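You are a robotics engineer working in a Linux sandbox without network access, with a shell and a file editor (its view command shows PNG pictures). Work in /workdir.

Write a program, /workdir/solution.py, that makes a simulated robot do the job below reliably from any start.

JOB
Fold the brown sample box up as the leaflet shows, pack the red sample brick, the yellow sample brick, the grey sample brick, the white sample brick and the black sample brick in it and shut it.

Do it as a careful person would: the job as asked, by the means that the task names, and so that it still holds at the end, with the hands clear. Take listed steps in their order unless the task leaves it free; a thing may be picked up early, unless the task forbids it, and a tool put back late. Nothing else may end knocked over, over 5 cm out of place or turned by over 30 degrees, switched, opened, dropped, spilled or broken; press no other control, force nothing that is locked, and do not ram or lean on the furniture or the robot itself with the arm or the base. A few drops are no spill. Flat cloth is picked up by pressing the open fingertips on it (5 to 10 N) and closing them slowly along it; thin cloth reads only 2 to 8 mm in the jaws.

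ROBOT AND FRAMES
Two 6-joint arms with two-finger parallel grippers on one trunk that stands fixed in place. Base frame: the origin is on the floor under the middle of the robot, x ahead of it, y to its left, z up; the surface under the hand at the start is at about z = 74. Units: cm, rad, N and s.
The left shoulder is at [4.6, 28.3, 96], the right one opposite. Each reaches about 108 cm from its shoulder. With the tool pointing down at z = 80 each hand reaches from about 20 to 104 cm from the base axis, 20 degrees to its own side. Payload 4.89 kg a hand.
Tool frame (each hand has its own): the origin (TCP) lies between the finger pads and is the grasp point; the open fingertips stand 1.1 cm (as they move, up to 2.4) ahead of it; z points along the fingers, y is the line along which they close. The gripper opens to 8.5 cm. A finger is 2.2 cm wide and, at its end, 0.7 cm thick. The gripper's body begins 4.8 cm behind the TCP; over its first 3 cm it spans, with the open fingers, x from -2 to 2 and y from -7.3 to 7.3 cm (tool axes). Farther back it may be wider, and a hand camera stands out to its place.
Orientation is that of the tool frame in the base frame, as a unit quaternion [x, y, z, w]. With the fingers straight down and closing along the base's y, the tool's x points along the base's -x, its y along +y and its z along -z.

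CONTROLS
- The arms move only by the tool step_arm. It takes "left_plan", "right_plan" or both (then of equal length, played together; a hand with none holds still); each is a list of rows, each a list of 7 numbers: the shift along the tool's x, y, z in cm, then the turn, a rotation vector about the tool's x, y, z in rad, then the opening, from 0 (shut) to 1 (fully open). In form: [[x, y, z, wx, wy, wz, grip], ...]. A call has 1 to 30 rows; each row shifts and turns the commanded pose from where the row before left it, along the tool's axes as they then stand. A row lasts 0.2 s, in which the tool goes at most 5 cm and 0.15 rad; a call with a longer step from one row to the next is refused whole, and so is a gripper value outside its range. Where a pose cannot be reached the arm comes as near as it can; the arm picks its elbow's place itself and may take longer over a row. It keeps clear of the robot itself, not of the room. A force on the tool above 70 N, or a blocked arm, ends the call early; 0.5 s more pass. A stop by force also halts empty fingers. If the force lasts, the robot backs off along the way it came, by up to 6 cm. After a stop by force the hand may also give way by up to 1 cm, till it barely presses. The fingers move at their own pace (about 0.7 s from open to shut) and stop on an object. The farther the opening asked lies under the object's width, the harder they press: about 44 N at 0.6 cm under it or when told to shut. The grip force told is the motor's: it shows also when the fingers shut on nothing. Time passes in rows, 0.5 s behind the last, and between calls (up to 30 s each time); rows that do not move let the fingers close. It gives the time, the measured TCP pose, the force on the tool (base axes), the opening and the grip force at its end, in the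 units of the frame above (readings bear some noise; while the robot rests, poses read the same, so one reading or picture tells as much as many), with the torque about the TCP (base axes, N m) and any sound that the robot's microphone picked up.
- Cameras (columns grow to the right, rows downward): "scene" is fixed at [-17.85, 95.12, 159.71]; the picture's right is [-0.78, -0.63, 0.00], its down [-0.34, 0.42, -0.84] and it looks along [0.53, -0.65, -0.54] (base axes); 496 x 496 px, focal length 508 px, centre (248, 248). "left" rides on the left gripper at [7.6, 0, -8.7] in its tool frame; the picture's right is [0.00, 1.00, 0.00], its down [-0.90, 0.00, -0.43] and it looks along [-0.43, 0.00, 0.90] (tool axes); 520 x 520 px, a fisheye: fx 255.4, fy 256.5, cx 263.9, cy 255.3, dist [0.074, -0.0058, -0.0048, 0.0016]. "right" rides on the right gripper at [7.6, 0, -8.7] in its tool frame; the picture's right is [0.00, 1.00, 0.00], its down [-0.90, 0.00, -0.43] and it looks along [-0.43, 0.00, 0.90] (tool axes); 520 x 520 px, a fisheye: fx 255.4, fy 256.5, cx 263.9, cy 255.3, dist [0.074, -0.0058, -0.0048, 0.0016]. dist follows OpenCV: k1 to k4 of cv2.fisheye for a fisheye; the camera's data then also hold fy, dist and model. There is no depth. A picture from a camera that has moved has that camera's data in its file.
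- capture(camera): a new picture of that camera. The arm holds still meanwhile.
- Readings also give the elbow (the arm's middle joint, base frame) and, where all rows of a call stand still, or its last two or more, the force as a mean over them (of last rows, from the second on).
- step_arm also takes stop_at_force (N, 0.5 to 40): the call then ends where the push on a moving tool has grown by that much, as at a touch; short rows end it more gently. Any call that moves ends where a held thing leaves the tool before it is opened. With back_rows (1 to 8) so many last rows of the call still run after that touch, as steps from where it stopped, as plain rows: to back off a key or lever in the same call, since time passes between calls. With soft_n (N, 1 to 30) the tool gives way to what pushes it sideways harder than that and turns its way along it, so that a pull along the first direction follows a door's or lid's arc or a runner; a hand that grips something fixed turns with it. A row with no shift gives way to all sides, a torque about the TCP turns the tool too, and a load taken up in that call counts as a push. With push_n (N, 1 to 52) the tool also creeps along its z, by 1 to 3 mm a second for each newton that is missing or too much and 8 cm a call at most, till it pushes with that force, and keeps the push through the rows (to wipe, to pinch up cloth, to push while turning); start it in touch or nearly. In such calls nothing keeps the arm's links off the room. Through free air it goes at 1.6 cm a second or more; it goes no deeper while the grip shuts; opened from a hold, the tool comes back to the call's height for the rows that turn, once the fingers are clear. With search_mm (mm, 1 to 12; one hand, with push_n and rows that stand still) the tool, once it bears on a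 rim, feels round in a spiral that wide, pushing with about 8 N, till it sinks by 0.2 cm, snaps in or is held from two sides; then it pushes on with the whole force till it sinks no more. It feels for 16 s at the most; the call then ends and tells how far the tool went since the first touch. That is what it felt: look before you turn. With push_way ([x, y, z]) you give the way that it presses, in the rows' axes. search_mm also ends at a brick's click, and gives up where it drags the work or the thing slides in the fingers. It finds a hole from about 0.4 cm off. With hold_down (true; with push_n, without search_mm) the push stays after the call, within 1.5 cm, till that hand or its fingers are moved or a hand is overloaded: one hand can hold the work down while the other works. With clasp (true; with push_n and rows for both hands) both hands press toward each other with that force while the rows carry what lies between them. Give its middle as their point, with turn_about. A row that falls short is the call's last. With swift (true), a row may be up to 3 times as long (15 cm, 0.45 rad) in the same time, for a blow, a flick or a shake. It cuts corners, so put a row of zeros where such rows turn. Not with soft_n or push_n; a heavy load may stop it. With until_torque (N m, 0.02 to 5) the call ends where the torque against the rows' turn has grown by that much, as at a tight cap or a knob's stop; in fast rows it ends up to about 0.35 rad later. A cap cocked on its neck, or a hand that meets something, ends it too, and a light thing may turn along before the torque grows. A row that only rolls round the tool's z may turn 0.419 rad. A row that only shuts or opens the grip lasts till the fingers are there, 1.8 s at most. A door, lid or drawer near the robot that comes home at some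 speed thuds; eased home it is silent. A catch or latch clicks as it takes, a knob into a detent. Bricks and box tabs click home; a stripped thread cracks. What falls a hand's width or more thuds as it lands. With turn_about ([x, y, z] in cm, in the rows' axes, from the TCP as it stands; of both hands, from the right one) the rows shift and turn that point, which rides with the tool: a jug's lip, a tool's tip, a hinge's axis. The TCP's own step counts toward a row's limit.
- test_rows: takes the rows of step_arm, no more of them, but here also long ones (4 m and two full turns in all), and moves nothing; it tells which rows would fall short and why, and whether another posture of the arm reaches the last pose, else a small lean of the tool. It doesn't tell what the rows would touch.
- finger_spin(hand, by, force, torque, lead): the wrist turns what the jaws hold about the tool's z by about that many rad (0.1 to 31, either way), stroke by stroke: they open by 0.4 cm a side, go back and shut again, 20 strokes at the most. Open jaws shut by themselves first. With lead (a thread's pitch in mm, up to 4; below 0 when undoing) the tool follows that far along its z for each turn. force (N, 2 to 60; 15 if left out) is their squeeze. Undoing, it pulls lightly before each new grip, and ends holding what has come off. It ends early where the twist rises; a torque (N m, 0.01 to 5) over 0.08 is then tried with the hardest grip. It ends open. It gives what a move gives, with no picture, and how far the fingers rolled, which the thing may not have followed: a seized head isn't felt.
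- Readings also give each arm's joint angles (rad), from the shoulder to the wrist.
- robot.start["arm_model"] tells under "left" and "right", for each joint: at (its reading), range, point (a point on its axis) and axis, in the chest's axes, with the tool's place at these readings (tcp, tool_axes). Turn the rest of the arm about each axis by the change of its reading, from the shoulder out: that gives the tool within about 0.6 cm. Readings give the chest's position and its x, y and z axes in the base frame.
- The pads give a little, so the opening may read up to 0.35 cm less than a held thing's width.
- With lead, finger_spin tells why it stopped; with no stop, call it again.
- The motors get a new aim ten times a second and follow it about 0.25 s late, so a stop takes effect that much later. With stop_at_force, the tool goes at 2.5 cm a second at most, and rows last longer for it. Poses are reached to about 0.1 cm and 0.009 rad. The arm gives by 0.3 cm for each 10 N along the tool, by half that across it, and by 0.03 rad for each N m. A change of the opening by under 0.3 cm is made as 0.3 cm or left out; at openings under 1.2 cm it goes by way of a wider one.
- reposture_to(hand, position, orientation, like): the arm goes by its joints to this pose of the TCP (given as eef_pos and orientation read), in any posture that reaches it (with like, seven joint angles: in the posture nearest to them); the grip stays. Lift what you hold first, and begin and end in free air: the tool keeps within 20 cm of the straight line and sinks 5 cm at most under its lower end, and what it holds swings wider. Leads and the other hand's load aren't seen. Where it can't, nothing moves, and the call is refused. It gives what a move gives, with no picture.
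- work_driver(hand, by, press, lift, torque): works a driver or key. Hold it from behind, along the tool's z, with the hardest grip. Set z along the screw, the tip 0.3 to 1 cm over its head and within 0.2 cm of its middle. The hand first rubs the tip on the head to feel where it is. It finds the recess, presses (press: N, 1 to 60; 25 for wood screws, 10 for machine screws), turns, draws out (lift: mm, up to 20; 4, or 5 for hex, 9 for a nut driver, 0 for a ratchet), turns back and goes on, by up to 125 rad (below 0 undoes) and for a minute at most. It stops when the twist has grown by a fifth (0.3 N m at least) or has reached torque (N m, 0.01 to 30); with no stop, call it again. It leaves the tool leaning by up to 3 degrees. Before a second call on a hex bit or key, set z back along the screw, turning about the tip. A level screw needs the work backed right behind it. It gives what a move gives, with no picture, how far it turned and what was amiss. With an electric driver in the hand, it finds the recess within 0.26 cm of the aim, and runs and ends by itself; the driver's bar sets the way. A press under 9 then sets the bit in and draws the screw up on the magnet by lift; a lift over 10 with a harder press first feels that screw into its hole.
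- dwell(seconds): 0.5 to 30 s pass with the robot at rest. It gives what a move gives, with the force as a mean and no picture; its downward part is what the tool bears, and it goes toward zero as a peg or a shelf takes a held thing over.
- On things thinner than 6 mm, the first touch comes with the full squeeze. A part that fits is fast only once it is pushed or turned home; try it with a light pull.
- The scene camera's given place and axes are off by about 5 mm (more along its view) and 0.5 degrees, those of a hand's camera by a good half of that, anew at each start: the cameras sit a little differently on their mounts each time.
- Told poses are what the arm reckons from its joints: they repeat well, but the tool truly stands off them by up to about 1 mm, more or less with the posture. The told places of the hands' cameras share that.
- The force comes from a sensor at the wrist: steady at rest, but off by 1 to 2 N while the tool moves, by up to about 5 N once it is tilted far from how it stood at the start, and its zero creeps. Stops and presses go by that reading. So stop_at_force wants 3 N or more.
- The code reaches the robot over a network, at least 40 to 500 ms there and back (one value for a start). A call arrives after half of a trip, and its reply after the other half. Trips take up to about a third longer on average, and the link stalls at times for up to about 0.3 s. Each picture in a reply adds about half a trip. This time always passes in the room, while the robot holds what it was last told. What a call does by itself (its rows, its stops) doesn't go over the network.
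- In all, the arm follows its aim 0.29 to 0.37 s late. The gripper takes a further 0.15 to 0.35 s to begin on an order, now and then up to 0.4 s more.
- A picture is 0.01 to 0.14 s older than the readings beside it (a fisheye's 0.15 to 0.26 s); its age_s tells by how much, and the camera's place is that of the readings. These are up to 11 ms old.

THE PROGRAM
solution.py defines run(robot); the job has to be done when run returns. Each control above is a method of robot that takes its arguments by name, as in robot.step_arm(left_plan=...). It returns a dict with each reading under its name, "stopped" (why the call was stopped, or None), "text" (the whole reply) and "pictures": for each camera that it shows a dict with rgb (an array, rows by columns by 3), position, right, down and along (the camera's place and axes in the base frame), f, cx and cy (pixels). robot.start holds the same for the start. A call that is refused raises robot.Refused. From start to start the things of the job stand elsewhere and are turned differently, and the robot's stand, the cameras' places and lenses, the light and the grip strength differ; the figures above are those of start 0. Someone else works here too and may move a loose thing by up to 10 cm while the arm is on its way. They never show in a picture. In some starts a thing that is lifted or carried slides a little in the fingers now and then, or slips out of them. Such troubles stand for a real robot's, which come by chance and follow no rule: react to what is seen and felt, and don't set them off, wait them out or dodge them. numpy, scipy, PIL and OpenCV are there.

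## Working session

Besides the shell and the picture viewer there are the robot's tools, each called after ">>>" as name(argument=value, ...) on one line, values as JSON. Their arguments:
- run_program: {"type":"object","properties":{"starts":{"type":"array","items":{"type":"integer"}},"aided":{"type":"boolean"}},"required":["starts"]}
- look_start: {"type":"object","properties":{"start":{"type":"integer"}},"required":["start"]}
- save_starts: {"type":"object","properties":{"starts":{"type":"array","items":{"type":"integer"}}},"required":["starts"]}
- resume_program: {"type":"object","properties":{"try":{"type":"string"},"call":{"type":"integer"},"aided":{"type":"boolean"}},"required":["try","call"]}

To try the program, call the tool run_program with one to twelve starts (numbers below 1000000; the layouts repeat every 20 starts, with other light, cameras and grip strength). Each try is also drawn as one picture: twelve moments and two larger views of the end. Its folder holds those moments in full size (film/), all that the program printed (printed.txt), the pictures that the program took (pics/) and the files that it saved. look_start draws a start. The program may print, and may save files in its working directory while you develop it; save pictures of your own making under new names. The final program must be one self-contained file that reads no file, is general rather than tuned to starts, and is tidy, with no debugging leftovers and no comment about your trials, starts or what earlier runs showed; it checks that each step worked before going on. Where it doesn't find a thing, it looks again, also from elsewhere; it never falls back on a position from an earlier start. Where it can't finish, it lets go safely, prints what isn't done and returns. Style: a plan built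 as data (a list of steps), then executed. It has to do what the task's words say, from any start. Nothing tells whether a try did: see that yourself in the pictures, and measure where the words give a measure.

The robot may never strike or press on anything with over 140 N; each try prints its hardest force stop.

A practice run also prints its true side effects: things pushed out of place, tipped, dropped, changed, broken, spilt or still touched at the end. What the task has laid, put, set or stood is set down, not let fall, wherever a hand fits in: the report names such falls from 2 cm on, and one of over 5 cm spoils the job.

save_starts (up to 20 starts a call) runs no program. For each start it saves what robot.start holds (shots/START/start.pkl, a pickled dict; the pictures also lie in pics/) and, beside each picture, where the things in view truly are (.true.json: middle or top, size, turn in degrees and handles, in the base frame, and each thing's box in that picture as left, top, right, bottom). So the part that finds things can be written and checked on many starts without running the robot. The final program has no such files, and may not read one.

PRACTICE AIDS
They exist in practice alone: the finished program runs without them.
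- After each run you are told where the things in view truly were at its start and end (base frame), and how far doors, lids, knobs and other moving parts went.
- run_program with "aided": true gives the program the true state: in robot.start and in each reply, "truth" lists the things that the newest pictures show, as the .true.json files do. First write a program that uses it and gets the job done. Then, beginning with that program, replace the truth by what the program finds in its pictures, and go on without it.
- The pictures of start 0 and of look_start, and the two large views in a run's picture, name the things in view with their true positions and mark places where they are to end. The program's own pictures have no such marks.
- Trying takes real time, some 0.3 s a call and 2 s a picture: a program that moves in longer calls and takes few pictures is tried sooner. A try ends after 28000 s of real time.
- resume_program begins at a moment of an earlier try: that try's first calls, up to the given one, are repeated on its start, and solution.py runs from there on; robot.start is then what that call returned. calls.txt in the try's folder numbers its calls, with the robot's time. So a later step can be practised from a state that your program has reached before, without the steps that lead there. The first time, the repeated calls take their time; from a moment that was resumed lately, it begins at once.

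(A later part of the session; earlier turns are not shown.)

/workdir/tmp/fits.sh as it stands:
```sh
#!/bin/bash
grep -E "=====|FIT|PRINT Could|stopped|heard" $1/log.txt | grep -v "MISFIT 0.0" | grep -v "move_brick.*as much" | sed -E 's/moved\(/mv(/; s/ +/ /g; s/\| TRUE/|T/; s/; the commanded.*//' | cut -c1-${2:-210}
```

```bash
cd /workdir; cat dev/log.py dev/resume.py dev/x.py dev/v.py; cat tmp/sub.py tmp/vw.py
```

```text
# ===== practice-only logging =====
import time as _time, traceback as _tb, pickle as _pk
np.set_printoptions(precision=2, suppress=True, linewidth=220)
SHORT={'right side':'Rs','left side':'Ls','right front ear':'RFe','left front ear':'LFe','right back ear':'RBe','left back ear':'LBe','front wall':'Fw','wall top':'Wt','inner wall':'Iw','back wall':'Bw','lid':'Lid','left lid wing':'Lw','right lid wing':'Rw','lid flap':'Fl','left wing':'Lw','right wing':'Rw','flap':'Fl'}
class _L:
    f=None; job=None; T={}; now={}; n=0; clock=0; t0=_time.time(); pic=0; fit=None; mis=None
def _log(*a):
    if _L.f is None: _L.f=open('log.txt','w')
    print(f'[{_L.n} {_L.clock:.0f}s]',*a,file=_L.f,flush=True)
def _angles(T): return ' '.join(f"{SHORT[n[17:]]}={t['now']:.0f}" for n,t in sorted(T.items()) if n[17:] in SHORT and abs(t.get('now',0))>0.5)
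def _where():
    st=[f for f in _tb.extract_stack() if f.name not in ('play','move','push','press','_where','call','<module>','run','_run','attempt','perform','grip','shift','_see','wrapped') and 'solution' in f.filename]
    return '>'.join(f.name for f in st[-3:])+(f':{st[-1].lineno}' if st else '')
def _module():
    import sys,types
    m=types.ModuleType(__name__); m.__dict__.update(globals()); sys.modules[__name__]=m
class _Robot:
    def __init__(s,r): _module(); s.r=r; s.start=r.start; s.Refused=r.Refused; s.note(r.start)
    def note(s,r):
        _L.clock=r.get('clock',_L.clock)
        if r.get('truth'): _L.now={t['name']:t for t in r['truth']}; _L.T.update(_L.now)
    def __getattr__(s,name):
        def call(**k):
            _L.n+=1
            r=getattr(s.r,name)(**k); s.note(r); job=_L.job; out=''
            if name=='capture': _L.pic+=1; _log('capture',k['camera'],_L.pic,_where()); return r
            for h in HANDS:
                if h+'_plan' in k or name=='dwell' and h in job.holding:
                    at=Pose(vec(*r[h+'_eef_pos']),Rotation.from_quat(r[h+'_orientation']).as_matrix(),r[h+'_opening']); P=job.scene.box or ROOM
                    out+=f" {h[0]}:{P.from_base(tip_of(at))} F{(P.axes.T@vec(*r[h+'_contact_force'])).round(0)} w{at.width:.2f} r{len(k.get(h+'_plan',[]))}"
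            txt=' | '.join(l[:160] for l in r['text'].split('\n') if not l.startswith(('left_','right_','chest','clock','left joints','right joints')))
            _log(_where(),out,*[f'{a}={b:.0f}' for a,b in k.items() if a in('push_n','stop_at_force','seconds')],txt)
            return r
        return call
def _boxerr(place):
    b=_L.now.get('brown sample box')
    return f"err({place.from_base(vec(*b['centre']))[:2]},{wrap(b['yaw']-place.yaw):.1f},t{b['tilt']})" if b else ''
_fit,_mis=fit_box,misfit
def fit_box(views,place,folds,doubts,cameras=()):
    r=_fit(views,place,folds,doubts,cameras)
    _log('  FIT',f'({r[0].x:.2f},{r[0].y:.2f},{r[0].yaw:.1f}) moved({place.from_base(r[0].origin)[:2]},{wrap(r[0].yaw-place.yaw):.1f})',_boxerr(r[0]),f'agree {r[2]:.0f}',' '.join(f'{SHORT[n]}={a:.0f}' for n,a in sorted(r[1].items()) if abs(a)>1.5),'| TRUE',_angles(_L.now),*[c.mount for c in cameras])
    if len(views)>1: _pk.dump(([(dict(v.picture),np.packbits(v.colours[...,0]>8),list(_L.job.cameras.values()).index(v.camera),v.camera.table) for v in views],_L.T),open(f'cal_{_L.n:03d}.pkl','wb'))
    else:
        v=views[0]; _pk.dump((dict(v.picture,spheres=_L.job.hands.spheres()),v.camera.mount,v.camera.table,(place.x,place.y,place.yaw),folds,doubts,(r[0].x,r[0].y,r[0].yaw),r[1],_L.now),open(f'fit_{_L.n:03d}.pkl','wb'))
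    return r
def misfit(view,solids):
    r=_mis(view,solids); _log('  MISFIT',f'{r:.1f}'); return r
_nb=Job.note_bricks
def note_bricks(self,views):
    r=_nb(self,views); out=[]
    for n,b in r.items():
        t=_L.T.get(n+' sample brick')
        out.append(f"{n}({b.place.x:.1f},{b.place.y:.1f},{b.place.yaw:.0f},h{b.height})"+(f"err({b.place.from_base(vec(*t['centre']))[:2]},{wrap(2*(t['yaw']-b.place.yaw))/2:.0f})" if t else ''))
    if out: _log('  BRICKS',*out)
    return r
Job.note_bricks=note_bricks
_attempt=attempt
def attempt(job,step,*a,**k):
    _L.job=job; _log('=====',step.name)
    try: ok=_attempt(job,step,*a,**k)
    except Exception: _log(_tb.format_exc()); raise
    b=job.scene.box
    if PRINT_STEPS and _L.T: job.robot.capture(camera='scene')
    if not ok or PRINT_STEPS: print(f"{_L.n} {_L.clock:.0f}s {step.name[:26]}: {'ok' if ok else 'FAILED'}",b and f'({b.x:.0f},{b.y:.0f},{b.yaw:.0f})',_angles(_L.now))
    try: _pk.dump({k:v for k,v in job.__dict__.items() if k not in('robot','hands','scene','cameras')}|{'scene':job.scene.__dict__,'aims':job.hands.aims,'heard':job.hands.clicks,'cameras':job.cameras,'next':PLAN.index(step)+1,'arm_model':job.robot.start['arm_model'],'chest':{k:job.robot.start[k] for k in ('chest position','chest axes')}},open(f'state_{PLAN.index(step):02d}_{_L.n}.pkl','wb'))
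    except Exception as e: _log('no state',e)
    return ok and step.name!=STOP_AFTER
_print=print
def print(*a,**k):
    if 'file' not in k: _log('PRINT',*a)
    _print(*a,**k)
PRINT_STEPS=False; STOP_AFTER=None
_run=run
def run(robot):
    _run(_Robot(robot)); print(f'{_L.n} calls, {_L.clock:.0f} s, real {_time.time()-_L.t0:.0f} s;',_angles(_L.T))

def run(robot):
    r=_Robot(robot); st=MAKE_STATE(r) if 'MAKE_STATE' in globals() else _pk.load(open(STATE,'rb'))
    r.start=dict(robot.start,arm_model=st.pop('arm_model'),**st.pop('chest')); job=Job(r); _L.job=job
    job.scene.__dict__.update(st.pop('scene')); job.hands.aims=st.pop('aims'); job.hands.clicks=st.pop('heard'); k=st.pop('next'); job.__dict__.update(st)
    _L.n=int(STATE.split('_')[-1][:-4])
    if 'EXPERIMENT' in globals(): return EXPERIMENT(job)
    for step in PLAN[k:]:
        if not attempt(job,step): break
    print(f'{_L.n} calls, {_L.clock:.0f} s, real {_time.time()-_L.t0:.0f} s;',_angles(_L.T))
STATE='/workdir/runs/037_start3/state_03_182.pkl'
def snap(job,tag,cam='scene'):
    job.robot.capture(camera=cam); r=job.hands.reading
    b=_L.now.get('brown sample box')
    print(tag,_angles(_L.now),_boxerr(job.scene.box),*[f"{h[0]}:{job.hands.felt_tip(h)} F{(job.scene.box.axes.T@vec(*r[h+'_contact_force'])).round(1)}" for h in HANDS])
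def MAKE_STATE(r):
    s=_pk.load(open('/workdir/shots/3/start.pkl','rb')); pics,T=_pk.load(open('/workdir/runs/037_start3/cal_064.pkl','rb'))
    cams={h:Camera() for h in HANDS}; views=[]
    for h,m in zip(HANDS,([0.13,0.29,0.68,0.45,0.07,0.02],[0.19,0.23,-0.23,0.31,-0.19,0.04])): cams[h].mount=vec(*m)
    for p,_,k,t in pics: cams[HANDS[k]].table=t; views.append(View(p,cams[HANDS[k]],np.zeros((0,4))))
    g=Ground(views[:8],box_solids(Place(48.7,-4,-88),{}))
    aims={h:Pose(vec(*r.start[h+'_eef_pos']),Rotation.from_quat(r.start[h+'_orientation']).as_matrix(),r.start[h+'_opening']) for h in HANDS}
    return dict(arm_model=s['arm_model'],chest={k:s[k] for k in ('chest position','chest axes')},scene=dict(box=Place(51.2,-6.25,-90.2),folds={'left side':84,'right side':84},bricks={n:Brick(Place(*p),3,1.9) for n,p in dict(red=(54.6,-27.9,36),yellow=(44.5,-31.1,2),grey=(63,-34.4,-34),white=(55.2,24.6,44),black=(46.6,21.9,18)).items()},ground=g),aims=aims,heard='',next=4,cameras=cams,holding={'right':'floor'},first_side=1,keep_out=g.grid.distance_to(g.grid.draw([Place(51,-6,-90).to_base(np.array([(u,v,0) for u in (-18,18) for v in (-22,31)]))])),work_place=Place(51,-6,-90))
PRINT_STEPS=True
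def sub(f,a,b,n=1):
    f={'a':'src/a_base.py','v':'src/b_vision.py','m':'src/c_motion.py','k':'src/d_skills.py','j':'src/e_job.py'}.get(f,f)
    s=open('/workdir/'+f).read(); assert s.count(a)==n,(f,a,s.count(a)); open('/workdir/'+f,'w').write(s.replace(a,b))
def cut(f,a,b,new):
    f={'a':'src/a_base.py','v':'src/b_vision.py','m':'src/c_motion.py','k':'src/d_skills.py','j':'src/e_job.py'}.get(f,f)
    s=open('/workdir/'+f).read(); assert s.count(a)==1,(a,s.count(a)); i=s.index(a); j=s.index(b,i+1) if b else len(s); open('/workdir/'+f,'w').write(s[:i]+new+s[j:])
exec(open('/workdir/tmp/lib.py').read())
np.set_printoptions(precision=2,suppress=True,linewidth=200)
def load(f):
    pic,mount,table,p0,folds,doubts,p1,f1,now=pickle.load(open(f,'rb')); c=Camera(); c.mount=mount; c.table=table
    return View(pic,c,pic['spheres']),Place(*p0),folds,Place(*p1),f1,now
def loadcal(f):
    pics,T=pickle.load(open(f,'rb')); cams=[Camera(),Camera()]; vs=[]
    for p,m,k,t in pics:
        cams[k].table=t; v=View(p,cams[k],np.zeros((0,4))); v.colours[np.unpackbits(m)[:520*520].reshape(520,520)>0]=9; vs.append(v)
    return vs,cams,T
PAL=np.array([(0,120,0),(190,130,60),(150,150,150),(255,255,0),(255,0,0),(0,0,0)],np.uint8)
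def show(v,p,f,half=34,cell=0.17):
    g=Grid(p.to_base(4*V),half,cell); col,k=v.read(g.points()); c=PAL[k]
    sh=g.draw([v.cast(s) for s in box_solids(p,f)]); c[cv2.morphologyEx(sh,cv2.MORPH_GRADIENT,np.ones((2,2)))>0]=(255,255,255)
    a,b,_=np.float32(v.pixels(v.rays(g.points()))); rgb=cv2.remap(v.picture['rgb'],a,b,cv2.INTER_LINEAR)
    return np.vstack([rgb[::-1,::-1],c[::-1,::-1]])
def save(ims): cv2.imwrite('/workdir/tmp/m.png',np.hstack(ims)[...,::-1])
```

```bash
cd /workdir; tmp/fits.sh runs/041_start0 230 | head -90
```

```text
[0 0s] ===== find the blank and the bricks
[44 65s] FIT (64.45,-2.29,-115.2) mv([ 0.05 -0.59],0.8) err([-0.05 0.14],0.2,t0) agree 594 |T [ 0.1 -0.03 0.02 0.7 0.12 0.41] [ 1.06 0.32 0.3 0.66 -0.55 -0.57]
[64 108s] FIT (64.52,-2.34,-115.2) mv([0.02 0.09],-0.0) err([-0.07 0.05],0.2,t0) agree 1032 |T [ 0.21 -0.22 0. 0.48 0.02 0.26] [ 0.37 -0.05 0.2 0.21 0.01 -0.15]
[64 108s] ===== fold one side wall up
[73 126s] move_brick>reach>rise:720 r:[ 14.25 -22.41 3.19] F[ 0. 0. -1.] w5.20 r1 stopped in row 1 (right hand): the held thing left the tool
[76 131s] PRINT Could not fold one side wall up: the red brick slipped out.
[115 193s] FIT (64.62,-2.34,-115.3) mv([-0.04 0.09],-0.1) err([-0.03 -0.03],0.3,t0) agree 134 |T 
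[123 211s] FIT (64.62,-2.43,-115.1) mv([0.08 0.05],0.2) err([-0.15 0.01],0.1,t0) agree 106 |T 
[144 266s] FIT (64.82,-2.29,-115.3) mv([-0.21 0.12],-0.2) err([-0.12 0.03],0.3,t0) agree 102 Rs=84 |T RFe=-1 Rs=82
[144 266s] ===== bring the blank in front of the robot
[155 290s] FIT (64.85,-2.31,-115.3) mv([0. 0.03],0.1) err([-0.08 -0.09],0.3,t0) agree 132 Rs=84 |T RBe=-1 RFe=-1 Rs=82
[168 314s] FIT (50.95,-2.19,-90.1) mv([ 0.19 -0.05],-0.1) err([-0.09 0.05],0.1,t0) agree 132 Rs=84 |T RBe=-1 RFe=-1 Rs=83
[168 314s] ===== fold the other side wall up
[172 318s] FIT (50.96,-2.16,-90.1) mv([-0.03 0. ],-0.1) err([-0.06 0.04],0.1,t0) agree 131 Rs=84 |T RBe=-1 RFe=-1 Rs=83
[180 337s] FIT (50.98,-2.12,-90.3) mv([-0.04 0.03],-0.1) err([-0.02 0.02],0.3,t0) agree 114 Rs=84 |T RBe=-1 RFe=-1 Rs=82
[199 380s] FIT (51.08,-2.23,-90.2) mv([0.11 0.1 ],0.1) err([-0.03 0.02],0.2,t0) agree 106 Ls=84 Rs=83 |T LBe=-6 Ls=84 RBe=-1 RFe=-1 Rs=82
[199 380s] ===== fold the left front ear in
[207 398s] FIT (51.08,-2.27,-90.1) mv([ 0.04 -0. ],0.2) err([-0.07 0.02],0.1,t0) agree 121 Ls=85 Rs=83 |T LBe=-6 Ls=84 RBe=-1 RFe=-1 Rs=82
[215 414s] FIT (51.02,-2.31,-89.7) mv([ 0.04 -0.06],0.3) err([-0.01 -0.02],-0.3,t0) agree 100 Ls=83 Rs=91 |T Ls=84 RBe=-1 RFe=-1 Rs=90
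[228 444s] FIT (51.06,-2.34,-89.9) mv([0.03 0.04],-0.1) err([-0.04 -0.06],-0.1,t0) agree 101 LFe=93 Ls=84 Rs=92 |T LFe=92 Ls=83 RBe=-1 RFe=-1 Rw=1 Rs=90
[228 444s] ===== fold the left back ear in
[241 476s] FIT (51.04,-2.37,-89.9) mv([ 0.03 -0.02],-0.0) err([-0.07 -0.04],-0.1,t0) agree 102 LBe=93 LFe=93 Ls=85 Rs=91 |T LBe=96 LFe=92 RBe=-1 RFe=-1 Rw=1 Rs=90
[241 476s] ===== fold the right front ear in
[253 501s] FIT (51.03,-2.35,-89.9) mv([-0.02 -0.01],0.0) err([-0.05 -0.03],-0.1,t0) agree 126 LBe=93 LFe=93 Ls=85 Rs=84 |T LBe=96 LFe=92 Ls=84 RBe=-1 Rs=83
[261 517s] FIT (50.99,-2.47,-89.7) mv([ 0.11 -0.04],0.2) err([-0.07 0.01],-0.3,t0) agree 111 LBe=93 LFe=93 Ls=92 Rs=84 |T LBe=96 LFe=92 Ls=90 Rs=82
[274 548s] FIT (51.01,-2.46,-89.7) mv([-0. 0.02],0.0) err([-0.06 -0.01],-0.3,t0) agree 107 LBe=93 LFe=93 Ls=92 RFe=93 Rs=84 |T LBe=96 LFe=92 Lw=1 Ls=90 RFe=94 Rs=83
[274 548s] ===== fold the right back ear in
[287 579s] FIT (50.96,-2.44,-89.7) mv([-0.02 -0.05],-0.0) err([-0.04 0.04],-0.3,t0) agree 106 LBe=93 LFe=93 Ls=92 RBe=93 RFe=93 Rs=85 |T LBe=96 LFe=92 Lw=1 Ls=90 RBe=96 RFe=94
[287 579s] ===== fold the front wall up and roll the inner wall over
[298 609s] roll_front>roll_front:1006 r:[ 1.34 -5.88 2.85] F[ 0. -1. 3.] w3.60 r3 stopped in row 3 (right hand): the held thing left the tool
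[304 618s] roll_front>roll_front:1010 r:[ 1.52 -6.64 0.49] F[-0. 0. -0.] w1.93 r3 stopped in row 3 (right hand): the held thing left the tool
[316 640s] FIT (51.09,-2.43,-89.6) mv([-0.01 0.12],0.1) err([-0.13 -0.08],-0.4,t0) agree 118 Fw=89 Iw=95 LBe=93 LFe=93 Ls=93 RBe=93 RFe=93 Rs=90 Wt=84 |T Fw=90 Iw=107 LBe=96 LFe=90 Lw=1 Ls=90 RBe=95 Wt=70
[316 640s] ===== click the tabs into their slots
[331 667s] PRINT Could not click the tabs into their slots: the tabs did not click.
[354 709s] PRINT Could not click the tabs into their slots: the tabs did not click.
[372 741s] PRINT Could not click the tabs into their slots: the tabs did not click.
```

```bash
cd /workdir; awk '/===== fold the front wall/,/PRINT Could not click/' runs/041_start0/log.txt | cut -c1-230; echo; awk '/===== fold the front wall/,/===== fold the back wall/' runs/041_start11/log.txt | cut -c1-230;  awk '/===== fold the front wall/,/===== fold the back wall/' runs/041_start17/log.txt | cut -c1-230
```

```text
[287 579s] ===== fold the front wall up and roll the inner wall over
[288 587s] roll_front>roll_front>reach:732  r:[ -2.45 -15.07  12.17] F[ 0. -1. -0.] w0.00 r30 
[289 590s] roll_front>roll_front>reach:732  r:[ -6.06 -20.88  10.07] F[ 1. -1.  0.] w0.00 r10 
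[290 591s] roll_front>roll_front>reach:734  r:[ -6.   -20.96   9.98] F[ 2. -1.  0.] w0.00 r1 
[291 593s] roll_front>roll_front:999  l:[-9.78  2.07  3.96] F[ 0.  0. -1.] w0.28 r4 
[292 594s] roll_front>roll_front:1000  r:[ -6.02 -16.44   0.83] F[ 2. -1. -0.] w0.00 r4 
[293 596s] roll_front>roll_front:1001  l:[-9.77  2.03  0.84] F[0. 2. 2.] w0.28 r4 
[294 598s] roll_front>roll_front:1006  r:[ -6.06 -15.09   3.59] F[ 2. -2. -2.] w0.00 r6 
[295 600s] roll_front>roll_front:1006  r:[ -3.53 -13.91   5.63] F[ 0. -3. -1.] w4.60 r6 
[296 605s] roll_front>roll_front:1006  r:[ 1.39 -5.68  3.64] F[-1. -0.  5.] w4.65 r19 
[297 607s] roll_front>roll_front:1006  r:[ 1.41 -5.77  3.14] F[-1.  0.  4.] w4.20 r3 
[298 609s] roll_front>roll_front:1006  r:[ 1.34 -5.88  2.85] F[ 0. -1.  3.] w3.60 r3 stopped in row 3 (right hand): the held thing left the tool; the commanded pose is now the measured one
[299 610s] roll_front>roll_front:1006  r:[ 1.45 -5.94  2.73] F[-2.  0.  7.] w3.55 r1 
[300 611s] roll_front>roll_front:1008  r:[ 1.48 -5.85  2.25] F[-1.  1.  5.] w3.55 r3 
[301 613s] roll_front>roll_front:1008  r:[ 1.51 -5.79  1.52] F[-1.  0.  6.] w3.55 r3 
[302 614s] roll_front>roll_front:1008  r:[ 1.6  -5.8   0.51] F[-0.  0.  3.] w3.55 r3 
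[303 616s] roll_front>roll_front:1010  r:[ 1.58 -6.25  0.42] F[ 1.  0. -0.] w2.67 r3 
[304 618s] roll_front>roll_front:1010  r:[ 1.52 -6.64  0.49] F[-0.  0. -0.] w1.93 r3 stopped in row 3 (right hand): the held thing left the tool; the commanded pose is now the measured one
[305 620s] roll_front>roll_front:1010  r:[ 1.55 -6.62  0.56] F[-0. -0. -0.] w1.93 r1 
[306 621s] roll_front>roll_front:1010  r:[ 1.52 -6.92  0.57] F[0. 0. 0.] w1.35 r3 
[307 623s] roll_front>roll_front:1010  r:[ 1.55 -7.04  0.55] F[ 1. -2. -0.] w0.93 r3 
[308 626s] roll_front>roll_front>wait:675  l:[-9.74  2.05  0.75] F[-2.  4.  0.] w0.28 r0 seconds=2 
[309 627s] roll_front>roll_front:1014  r:[ 1.46 -6.94  0.68] F[-0.  0.  0.] w1.45 r3 
[310 629s] roll_front>roll_front:1014  r:[ 1.48 -6.94  0.62] F[0. 0. 0.] w4.05 r3 
[311 630s] roll_front>roll_front>rise:720  r:[ 1.42 -7.01  8.  ] F[ 0. -0. -0.] w4.05 r2 
[312 631s] hover>reach>rise:720  r:[ 1.43 -7.06  9.98] F[-0.  0. -0.] w4.05 r1 
[313 637s] look>hover>reach:732  r:[ 7.73  4.2  19.12] F[-0.  0.  0.] w4.05 r24 
[314 638s] look>hover>reach:734  r:[ 7.55  4.2  19.05] F[0. 0. 0.] w4.05 r1 
[315 640s] see>look>hover:856  r:[ 7.56  4.19 19.04] F[0. 0. 0.] w4.05 r2 
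[316 640s] capture right 34 see>look>capture:1262
[316 640s]   FIT (51.09,-2.43,-89.6) moved([-0.01  0.12],0.1) err([-0.13 -0.08],-0.4,t0) agree 118 Fw=89 Iw=95 LBe=93 LFe=93 Ls=93 RBe=93 RFe=93 Rs=90 Wt=84 | TRUE Fw=90 Iw=107 LBe=96 LFe=90 Lw=1 Ls=90 RBe=95 Wt=70
[316 640s]   MISFIT 0.0
[316 640s]   BRICKS yellow(32.8,-19.5,50,h1.9)err([-0.3   0.18],3)
[316 640s] ===== click the tabs into their slots
[317 646s] seat_front>seat_front>reach:732  r:[ 1.49 -7.02  8.03] F[-0.  0.  0.] w0.00 r24 
[318 647s] seat_front>seat_front>reach:734  r:[ 1.53 -7.08  6.6 ] F[0. 0. 0.] w0.00 r1 
[319 648s] seat_front>seat_front:1023  r:[ 1.52 -7.09  5.35] F[0. 0. 0.] w0.00 r2 
[320 651s] seat_front>seat_front:1024  r:[ 1.48 -7.05  5.1 ] F[ 2. -4. 16.] w0.00 r8 push_n=15 
[321 652s] seat_front>seat_front>rise:720  r:[ 1.55 -7.13  9.91] F[0. 0. 0.] w0.00 r2 
[322 653s] seat_front>seat_front>reach:732  r:[ 1.49 -7.03  7.96] F[-0.  0.  0.] w0.00 r1 
[323 654s] seat_front>seat_front>reach:734  r:[ 1.51 -7.02  6.52] F[-0.  0.  0.] w0.00 r1 
[324 656s] seat_front>seat_front:1023  r:[ 1.51 -7.04  5.29] F[-0.  0.  0.] w0.00 r2 
[325 658s] seat_front>seat_front:1024  r:[ 1.48 -6.98  5.07] F[ 3. -4. 26.] w0.00 r8 push_n=25 
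[326 660s] seat_front>seat_front>rise:720  r:[ 1.47 -7.1   9.74] F[-0.  0.  0.] w0.00 r2 
[327 661s] seat_front>seat_front>reach:732  r:[ 4.95 -7.04  8.01] F[-0.  0.  0.] w0.00 r1 
[328 662s] seat_front>seat_front>reach:734  r:[ 5.09 -7.09  6.53] F[-0.  0.  1.] w0.00 r1 
[329 663s] seat_front>seat_front:1023  r:[ 5.05 -7.11  5.31] F[-0.  1.  0.] w0.00 r2 
[330 666s] seat_front>seat_front:1024  r:[ 5.04 -7.05  5.06] F[ 2. -4. 25.] w0.00 r8 push_n=25 
[331 667s] seat_front>seat_front>rise:720  r:[ 5.06 -7.1   9.72] F[ 0.  0. -0.] w0.00 r2 
[331 667s] PRINT Could not click the tabs into their slots: the tabs did not click.

[270 564s] ===== fold the front wall up and roll the inner wall over
[271 572s] roll_front>roll_front>reach:732  r:[ -2.43 -15.11  12.12] F[1. 0. 3.] w0.00 r30 
[272 575s] roll_front>roll_front>reach:732  r:[ -6.   -20.93  10.  ] F[1. 0. 4.] w0.00 r10 
[273 576s] roll_front>roll_front>reach:734  r:[ -6.09 -21.02  10.  ] F[1. 0. 4.] w0.00 r1 
[274 578s] roll_front>roll_front:999  l:[-9.76  1.98  3.97] F[ 0.  0. -1.] w0.28 r4 
[275 579s] roll_front>roll_front:1000  r:[ -6.07 -16.42   0.88] F[1. 0. 4.] w0.00 r4 
[276 581s] roll_front>roll_front:1001  l:[-9.75  2.    0.81] F[0. 2. 1.] w0.28 r4 
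[277 583s] roll_front>roll_front:1006  r:[ -6.08 -15.11   3.59] F[ 0. -1.  2.] w0.00 r6 
[278 586s] roll_front>roll_front:1006  r:[ -3.59 -13.88   5.6 ] F[-0. -1.  3.] w4.55 r6 
[279 590s] roll_front>roll_front:1006  r:[ 1.38 -5.72  3.67] F[1. 0. 9.] w4.65 r19 
[280 592s] roll_front>roll_front:1006  r:[ 1.37 -5.81  3.09] F[-1.  0.  8.] w4.20 r3 
[281 594s] roll_front>roll_front:1006  r:[ 1.33 -5.91  2.78] F[0. 1. 5.] w3.65 r3 stopped in row 3 (right hand): the held thing left the tool; the commanded pose is now the measured one
[282 595s] roll_front>roll_front:1006  r:[ 1.41 -6.    2.68] F[-2.  2.  8.] w3.55 r1 
[283 597s] roll_front>roll_front:1008  r:[ 1.5  -5.89  2.22] F[1. 0. 8.] w3.55 r3 
[284 598s] roll_front>roll_front:1008  r:[ 1.5  -5.83  1.44] F[-0. -0.  6.] w3.60 r3 
[285 600s] roll_front>roll_front:1008  r:[ 1.55 -5.84  0.54] F[-0.  0.  3.] w3.60 r3 
[286 601s] roll_front>roll_front:1010  r:[ 1.52 -6.29  0.42] F[ 0. -1.  0.] w2.75 r3 
[287 604s] roll_front>roll_front:1010  r:[ 1.51 -6.6   0.51] F[ 0. -0.  1.] w2.20 r3 
[288 606s] roll_front>roll_front:1010  r:[ 1.53 -6.97  0.5 ] F[1. 0. 4.] w1.48 r3 
[289 608s] roll_front>roll_front:1010  r:[ 1.55 -7.06  0.49] F[ 3. -2.  4.] w0.93 r3 
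[290 611s] roll_front>roll_front>wait:675  l:[-9.79  2.03  0.76] F[-2.  2.  0.] w0.28 r0 seconds=2 
[291 612s] roll_front>roll_front:1014  r:[ 1.45 -7.03  0.57] F[-0. -0. -0.] w1.45 r3 
[292 614s] roll_front>roll_front:1014  r:[ 1.46 -7.03  0.57] F[-0. -0. -0.] w4.05 r3 
[293 615s] roll_front>roll_front>rise:720  r:[ 1.46 -6.99  7.96] F[ 0.  0. -0.] w4.05 r2 
[294 616s] hover>reach>rise:720  r:[ 1.48 -7.02  9.92] F[-0. -0. -0.] w4.05 r1 
[295 622s] look>hover>reach:732  r:[ 7.59  4.21 19.1 ] F[-0. -0. -0.] w4.05 r24 
[296 623s] look>hover>reach:734  r:[ 7.59  4.2  19.08] F[-0. -0.  0.] w4.05 r1 
[297 625s] see>look>hover:856  r:[ 7.58  4.21 19.02] F[-0.  0. -0.] w4.05 r2 
[298 625s] capture right 33 see>look>capture:1262
[298 625s]   FIT (51.48,-6.44,-89.6) moved([-0.08  0.13],0.0) err([-0.04 -0.18],-0.4,t0) agree 118 Fw=89 Iw=95 LBe=93 LFe=93 Ls=92 RBe=93 RFe=93 Rs=90 Wt=84 | TRUE Fw=90 Iw=101 LBe=96 LFe=90 Lw=1 Ls=90 RBe=95 Wt=78
[298 625s]   MISFIT 0.0
[298 625s]   BRICKS red(32.7,-26.4,38,h1.9)err([-0.24  0.05],-2) grey(54.7,-28.4,72,h1.9)err([-0.15  0.16],-2)
[298 625s] ===== click the tabs into their slots
[299 631s] seat_front>seat_front>reach:732  r:[ 1.51 -7.11  8.13] F[-0.  1.  0.] w0.00 r24 
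[300 633s] seat_front>seat_front>reach:734  r:[ 1.5  -7.17  6.53] F[-0.  0.  0.] w0.00 r1 
[301 634s] seat_front>seat_front:1023  r:[ 1.5  -7.14  5.31] F[-0.  0.  0.] w0.00 r2 
[302 637s] seat_front>seat_front:1024  r:[ 1.49 -7.    4.98] F[ 2. -1. 14.] w0.00 r8 push_n=15 heard: click, click
[303 638s] seat_front>seat_front>rise:720  r:[ 1.52 -7.11  9.74] F[-0. -0. -0.] w0.00 r2 
[303 638s] ===== fold the back wall up
[295 559s] ===== fold the front wall up and roll the inner wall over
[296 566s] roll_front>roll_front>reach:732  r:[ -2.42 -15.14  12.1 ] F[3. 3. 1.] w0.00 r30 
[297 569s] roll_front>roll_front>reach:732  r:[ -5.97 -21.     9.98] F[3. 3. 1.] w0.00 r10 
[298 570s] roll_front>roll_front>reach:734  r:[ -6.1  -21.     9.93] F[3. 3. 1.] w0.00 r1 
[299 571s] roll_front>roll_front:999  l:[-9.61  1.88  3.91] F[ 0. -0. -0.] w0.29 r4 
[300 573s] roll_front>roll_front:1000  r:[ -6.   -16.46   0.84] F[3. 2. 1.] w0.00 r4 
[301 574s] roll_front>roll_front:1001  l:[-9.6   1.98  0.82] F[0. 1. 2.] w0.29 r4 
[302 576s] roll_front>roll_front:1006  r:[ -6.05 -15.12   3.48] F[ 3.  2. -1.] w0.00 r6 
[303 578s] roll_front>roll_front:1006  r:[ -3.51 -13.86   5.6 ] F[1. 1. 1.] w4.63 r6 
[304 582s] roll_front>roll_front:1006  r:[ 1.4  -5.7   3.63] F[1. 3. 6.] w4.73 r19 
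[305 584s] roll_front>roll_front:1006  r:[ 1.42 -5.84  3.  ] F[0. 3. 5.] w4.20 r3 
[306 585s] roll_front>roll_front:1006  r:[ 1.44 -5.92  2.73] F[0. 4. 8.] w3.55 r3 
[307 586s] roll_front>roll_front:1008  r:[ 1.46 -5.9   2.28] F[1. 3. 6.] w3.55 r3 
[308 588s] roll_front>roll_front:1008  r:[ 1.52 -5.81  1.5 ] F[-0.  3.  4.] w3.55 r3 
[309 589s] roll_front>roll_front:1008  r:[ 1.45 -5.88  0.6 ] F[0. 0. 4.] w3.65 r3 
[310 590s] roll_front>roll_front:1010  r:[ 1.51 -6.29  0.48] F[0. 1. 0.] w2.81 r3 
[311 592s] roll_front>roll_front:1010  r:[ 1.49 -6.57  0.49] F[-0.  2.  0.] w2.28 r3 
[312 594s] roll_front>roll_front:1010  r:[ 1.49 -6.91  0.51] F[-1.  2.  1.] w1.68 r3 
[313 596s] roll_front>roll_front:1010  r:[ 1.49 -7.08  0.41] F[ 2. -2.  0.] w0.91 r3 
[314 598s] roll_front>roll_front>wait:675  l:[-9.63  1.98  0.76] F[-1.  2.  0.] w0.31 r0 seconds=2 
[315 600s] roll_front>roll_front:1014  r:[ 1.49 -7.03  0.66] F[ 0. -0.  0.] w1.44 r3 
[316 601s] roll_front>roll_front:1014  r:[ 1.5  -7.04  0.72] F[1. 1. 1.] w4.03 r3 
[317 602s] roll_front>roll_front>rise:720  r:[ 1.48 -7.01  8.06] F[0. 0. 0.] w4.03 r2 
[318 603s] hover>reach>rise:720  r:[ 1.51 -7.02 10.02] F[1. 0. 0.] w4.03 r1 
[319 609s] look>hover>reach:732  r:[ 7.55  4.22 19.14] F[ 1. -0.  0.] w4.03 r24 
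[320 610s] look>hover>reach:734  r:[ 7.56  4.2  19.07] F[1. 0. 0.] w4.03 r1 
[321 611s] see>look>hover:856  r:[ 7.56  4.2  19.07] F[1. 0. 0.] w4.03 r2 
[322 611s] capture right 34 see>look>capture:1262
[322 611s]   FIT (51.09,-1.82,-90.1) moved([-0.01  0.05],-0.2) err([ 0.08 -0.19],0.1,t0) agree 119 Fw=89 Iw=95 LBe=93 LFe=93 Ls=92 RBe=93 RFe=93 Rs=90 Wt=84 | TRUE Fw=90 Iw=101 LBe=94 LFe=90 Lw=1 Ls=90 RBe=94 Wt=78
[322 611s]   MISFIT 0.0
[322 611s] ===== click the tabs into their slots
[323 617s] seat_front>seat_front>reach:732  r:[ 1.54 -7.12  8.02] F[0. 0. 0.] w0.00 r24 
[324 618s] seat_front>seat_front>reach:734  r:[ 1.5  -7.11  6.55] F[1. 0. 0.] w0.00 r1 
[325 619s] seat_front>seat_front:1023  r:[ 1.51 -7.11  5.38] F[0. 0. 1.] w0.00 r2 
[326 621s] seat_front>seat_front:1024  r:[ 1.53 -7.    5.03] F[ 1. -0. 13.] w0.00 r8 push_n=15 heard: click, click
[327 622s] seat_front>seat_front>rise:720  r:[ 1.56 -7.09  9.93] F[0. 0. 0.] w0.00 r2 
[327 622s] ===== fold the back wall up
```

```bash
cd /workdir; tmp/fits.sh runs/041_start10 230 | head -60; awk '/===== fold the left front ear/,/PRINT Could not/' runs/041_start10/log.txt | cut -c1-230
```

```text
[0 0s] ===== find the blank and the bricks
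[44 65s] FIT (64.24,5.75,-148.1) mv([ 0.09 -0.35],-0.1) err([-0.17 0.04],0.1,t0) agree 630 |T [-0.08 -0.15 0.26 -0.06 0.23 0.19] [ 0.95 0.25 0.27 0.53 -0.65 -0.54]
[64 106s] FIT (64.29,5.76,-148.1) mv([-0.05 0.02],-0.0) err([-0.11 0.02],0.1,t0) agree 1082 |T [ 0.12 -0.19 0.23 -0.16 0.08 0.09] [ 0.32 0.1 0.28 0.38 -0.14 -0.13]
[64 106s] ===== fold one side wall up
[132 228s] FIT (64.30,5.78,-148.1) mv([-0.02 -0.01],-0.0) err([-0.1 0.04],0.1,t0) agree 132 |T 
[140 247s] FIT (64.33,5.81,-148.0) mv([-0.04 -0.01],0.1) err([-0.06 0.05],0.0,t0) agree 76 |T 
[159 292s] FIT (64.74,6.00,-148.5) mv([-0.46 0.06],-0.5) err([0.01 0.12],0.5,t0) agree 64 Rs=84 |T RBe=-1 Rs=81
[159 292s] ===== bring the blank in front of the robot
[171 320s] FIT (64.66,5.95,-148.5) mv([ 0.1 -0. ],0.0) err([-0.09 0.12],0.5,t0) agree 130 Rs=83 |T RBe=-1 Rs=81
[184 345s] FIT (51.28,1.80,-90.6) mv([0.2 0.28],-0.6) err([-0.1 -0.08],-0.4,t0) agree 130 Rs=82 |T RBe=-1 RFe=-1 Rs=81
[184 345s] MISFIT 1.1
[184 345s] ===== fold the other side wall up
[188 349s] FIT (51.26,1.79,-90.6) mv([ 0.01 -0.01],-0.0) err([-0.11 -0.07],-0.4,t0) agree 128 Rs=82 |T RBe=-1 RFe=-1 Rs=81
[188 349s] MISFIT 4.0
[196 368s] FIT (51.23,1.95,-90.6) mv([-0.17 -0.03],-0.0) err([-0.04 -0.03],-0.4,t0) agree 115 Rs=82 |T RBe=-1 RFe=-1 Rs=81
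[215 410s] FIT (51.29,1.84,-90.4) mv([0.12 0.06],0.3) err([0.04 0.01],0.4,t0) agree 106 Ls=84 Rs=82 |T LBe=-4 Ls=83 RBe=-1 RFe=-1 Rs=81
[215 410s] ===== fold the left front ear in
[223 429s] FIT (51.39,1.71,-90.4) mv([0.13 0.1 ],-0.0) err([-0.19 -0.09],0.4,t0) agree 124 Ls=85 Rs=82 |T LBe=-4 Ls=83 RBe=-1 RFe=-1 Rs=81
[223 429s] MISFIT 10.2
[231 446s] FIT (51.37,1.72,-90.8) mv([-0.01 -0.02],-0.5) err([ 0.02 -0.07],-0.2,t0) agree 104 Ls=84 Rs=91 |T Ls=83 RBe=-1 RFe=-1 Rs=90
[244 476s] FIT (51.37,1.71,-90.8) mv([ 0.01 -0.01],0.0) err([0.01 0.03],-0.2,t0) agree 103 LFe=93 Ls=67 Rs=91 |T Ls=66 RBe=-1 RFe=-1 Rw=1 Rs=90
[244 476s] MISFIT 0.7
[244 476s] ===== fold the left back ear in
[257 506s] FIT (51.42,1.71,-90.7) mv([0.01 0.05],0.1) err([ 0.01 -0.02],-0.3,t0) agree 98 LBe=3 LFe=93 Ls=72 Rs=92 |T Ls=71 RBe=-1 RFe=-1 Rw=1 Rs=90
[257 506s] PRINT Could not fold the left back ear in: the left back ear stands at 3 degrees.
[269 530s] FIT (51.48,1.55,-90.6) mv([0.16 0.06],0.0) err([-0.15 -0.08],-0.4,t0) agree 122 LBe=3 LFe=93 Ls=73 Rs=82 |T LFe=64 Ls=71 RBe=-1 RFe=-1 Rw=1 Rs=81
[269 530s] MISFIT 4.7
[277 546s] FIT (51.46,1.58,-91.0) mv([-0.03 -0.02],-0.4) err([-0.02 -0.06],0.0,t0) agree 99 LBe=3 LFe=93 Ls=72 Rs=91 |T Ls=71 RBe=-1 RFe=-1 Rw=1 Rs=90
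[279 552s] fold_ear>fold_ear>reach:734 l:[-15.3 9.82 3.71] F[-2. -1. 3.] w6.05 r2 stops so far: 1, the hardest at 70 N | stopped in row 2 (left hand): the force on the tool passed its limit at 70 N (the readings are from after the
[279 552s] PRINT Could not fold the left back ear in: an arm was held up: stopped in row 2 (left hand): the force on the tool passed its limit at 70 N (the readings are from after the stop)
[291 575s] FIT (51.53,1.43,-91.1) mv([0.14 0.07],-0.0) err([-0.17 -0.13],0.1,t0) agree 122 LBe=3 LFe=93 Ls=60 Rs=82 |T LFe=64 Ls=59 RBe=-1 RFe=-1 Rw=1 Rs=81
[291 575s] MISFIT 3.7
[299 591s] FIT (51.47,1.36,-91.1) mv([ 0.07 -0.06],-0.1) err([-0.04 -0.07],0.1,t0) agree 100 LBe=3 LFe=93 Ls=59 Rs=92 |T Ls=59 RBe=-1 RFe=-1 Rw=1 Rs=90
[299 591s] MISFIT 2.2
[312 621s] FIT (51.43,1.37,-91.1) mv([-0.01 -0.04],0.0) err([-0.03 -0.03],0.1,t0) agree 99 LBe=3 LFe=93 Ls=64 Rs=91 |T Ls=64 RBe=-1 RFe=-1 Rw=1 Rs=90
[312 621s] MISFIT 1.4
[312 621s] PRINT Could not fold the left back ear in: the left back ear stands at 3 degrees.
[215 410s] ===== fold the left front ear in
[216 413s] park>reach>rise:720  l:[-7.75  2.23 23.91] F[ 0. -0. -0.] w5.04 r2 
[217 418s] free>park>reach:732  l:[-38.05  -7.51  34.2 ] F[0. 0. 0.] w5.04 r18 
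[218 419s] free>park>reach:734  l:[-38.15  -7.5   34.02] F[ 0. -0.  0.] w5.04 r1 
[219 420s] hold_side>release>rise:720  r:[3.08 0.   9.78] F[0. 0. 1.] w0.00 r3 
[220 426s] look>hover>reach:732  r:[ 7.58  2.19 18.83] F[-0.  0. -0.] w0.00 r26 
[221 427s] look>hover>reach:734  r:[ 7.72  2.26 18.94] F[ 0.  0. -0.] w0.00 r1 
[222 429s] see>look>hover:856  r:[ 7.71  2.25 18.94] F[ 0.  0. -0.] w0.00 r2 
[223 429s] capture right 27 see>look>capture:1262
[223 429s]   FIT (51.39,1.71,-90.4) moved([0.13 0.1 ],-0.0) err([-0.19 -0.09],0.4,t0) agree 124 Ls=85 Rs=82 | TRUE LBe=-4 Ls=83 RBe=-1 RFe=-1 Rs=81
[223 429s]   MISFIT 10.2
[224 433s] pinch_side>pinch>reach:732  r:[ 9.56  1.88 10.  ] F[-0.  0. -0.] w3.20 r13 
[225 434s] pinch_side>pinch>reach:734  r:[9.69 2.02 5.99] F[-0.  0.  0.] w3.20 r1 
[226 436s] hold_side>pinch_side>pinch:871  r:[9.72 2.   3.79] F[ 0.  0. -0.] w3.20 r1 stop_at_force=8 
[227 438s] hold_side>pinch_side>pinch:873  r:[9.67 2.09 0.72] F[0. 0. 0.] w0.29 r5 
[228 444s] look>hover>reach:732  l:[-7.68  2.1  19.15] F[-0. -0. -0.] w5.04 r18 
[229 445s] look>hover>reach:734  l:[-7.6   2.22 19.27] F[-0. -1.  0.] w5.04 r1 
[230 446s] see>look>hover:856  l:[-7.61  2.22 19.27] F[-0. -1.  0.] w5.04 r2 
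[231 446s] capture left 28 see>look>capture:1262
[231 446s]   FIT (51.37,1.72,-90.8) moved([-0.01 -0.02],-0.5) err([ 0.02 -0.07],-0.2,t0) agree 104 Ls=84 Rs=91 | TRUE Ls=83 RBe=-1 RFe=-1 Rs=90
[231 446s]   MISFIT 0.0
[232 450s] fold_ear>fold_ear>reach:732  l:[-15.17  -9.81  10.01] F[ 1. -0.  0.] w6.05 r14 
[233 452s] fold_ear>fold_ear>reach:734  l:[-15.16  -9.82   0.98] F[ 0. -1.  0.] w6.05 r2 
[234 456s] fold_ear>fold_ear:970  l:[-9.68 -6.91  0.93] F[-3. -8. -0.] w6.01 r16 
[235 457s] fold_ear>fold_ear:973  l:[-8.74 -6.08  0.91] F[-1. -7. -1.] w3.38 r3 
[236 458s] fold_ear>fold_ear:973  l:[-8.78 -5.48  0.92] F[ 2. -6. -1.] w2.30 r2 
[237 460s] fold_ear>fold_ear:973  l:[-9.   -5.17  0.94] F[-1. -6.  0.] w1.51 r2 
[238 466s] fold_ear>fold_ear>wait:675  r:[9.69 2.31 0.75] F[ 0.  5. -0.] w0.58 r0 seconds=5 
[239 469s] fold_ear>fold_ear:977  l:[-7.89 -5.04  7.91] F[ 2. -5. -2.] w4.00 r9 
[240 470s] hover>reach>rise:720  l:[-7.94 -5.09  9.92] F[ 2. -6. -3.] w4.00 r1 
[241 473s] look>hover>reach:732  l:[-7.37  2.6  19.21] F[-0. -0. -0.] w4.03 r13 
[242 475s] look>hover>reach:734  l:[-7.38  2.41 19.11] F[-0. -0.  0.] w4.00 r1 
[243 476s] see>look>hover:856  l:[-7.38  2.4  19.1 ] F[0. 0. 0.] w4.00 r2 
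[244 476s] capture left 29 see>look>capture:1262
[244 476s]   FIT (51.37,1.71,-90.8) moved([ 0.01 -0.01],0.0) err([0.01 0.03],-0.2,t0) agree 103 LFe=93 Ls=67 Rs=91 | TRUE Ls=66 RBe=-1 RFe=-1 Rw=1 Rs=90
[244 476s]   MISFIT 0.7
[244 476s] ===== fold the left back ear in
[245 480s] fold_ear>fold_ear>reach:732  l:[-15.25   9.75  10.01] F[-0. -1.  0.] w6.01 r14 
[246 482s] fold_ear>fold_ear>reach:734  l:[-15.18   9.86   1.06] F[-2.  1.  3.] w6.19 r3 
[247 486s] fold_ear>fold_ear:970  l:[-9.57  6.61  1.02] F[-0.  0.  1.] w6.05 r16 
[248 487s] fold_ear>fold_ear:973  l:[-8.74  5.87  1.06] F[-1.  0.  0.] w3.46 r3 
[249 489s] fold_ear>fold_ear:973  l:[-8.83  5.26  1.06] F[-1.  0. -0.] w2.23 r2 
[250 490s] fold_ear>fold_ear:973  l:[-9.03  5.04  1.05] F[-2.  1.  0.] w1.48 r2 
[251 496s] fold_ear>fold_ear>wait:675  r:[9.7  2.1  0.72] F[ 3. -2.  0.] w0.32 r0 seconds=5 
[252 499s] fold_ear>fold_ear:977  l:[-7.96  4.9   8.03] F[ 0. -0. -0.] w4.00 r9 
[253 500s] hover>reach>rise:720  l:[-7.98  4.87  9.95] F[-1. -0. -0.] w4.00 r1 
[254 504s] look>hover>reach:732  l:[-7.2   2.32 19.2 ] F[-0. -0. -0.] w4.00 r13 
[255 505s] look>hover>reach:734  l:[-7.3   2.18 18.94] F[-0. -0.  0.] w4.00 r1 
[256 506s] see>look>hover:856  l:[-7.29  2.18 18.94] F[-0. -0.  0.] w4.00 r2 
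[257 506s] capture left 30 see>look>capture:1262
[257 506s]   FIT (51.42,1.71,-90.7) moved([0.01 0.05],0.1) err([ 0.01 -0.02],-0.3,t0) agree 98 LBe=3 LFe=93 Ls=72 Rs=92 | TRUE Ls=71 RBe=-1 RFe=-1 Rw=1 Rs=90
[257 506s]   MISFIT 0.0
[257 506s] PRINT Could not fold the left back ear in: the left back ear stands at 3 degrees.
```

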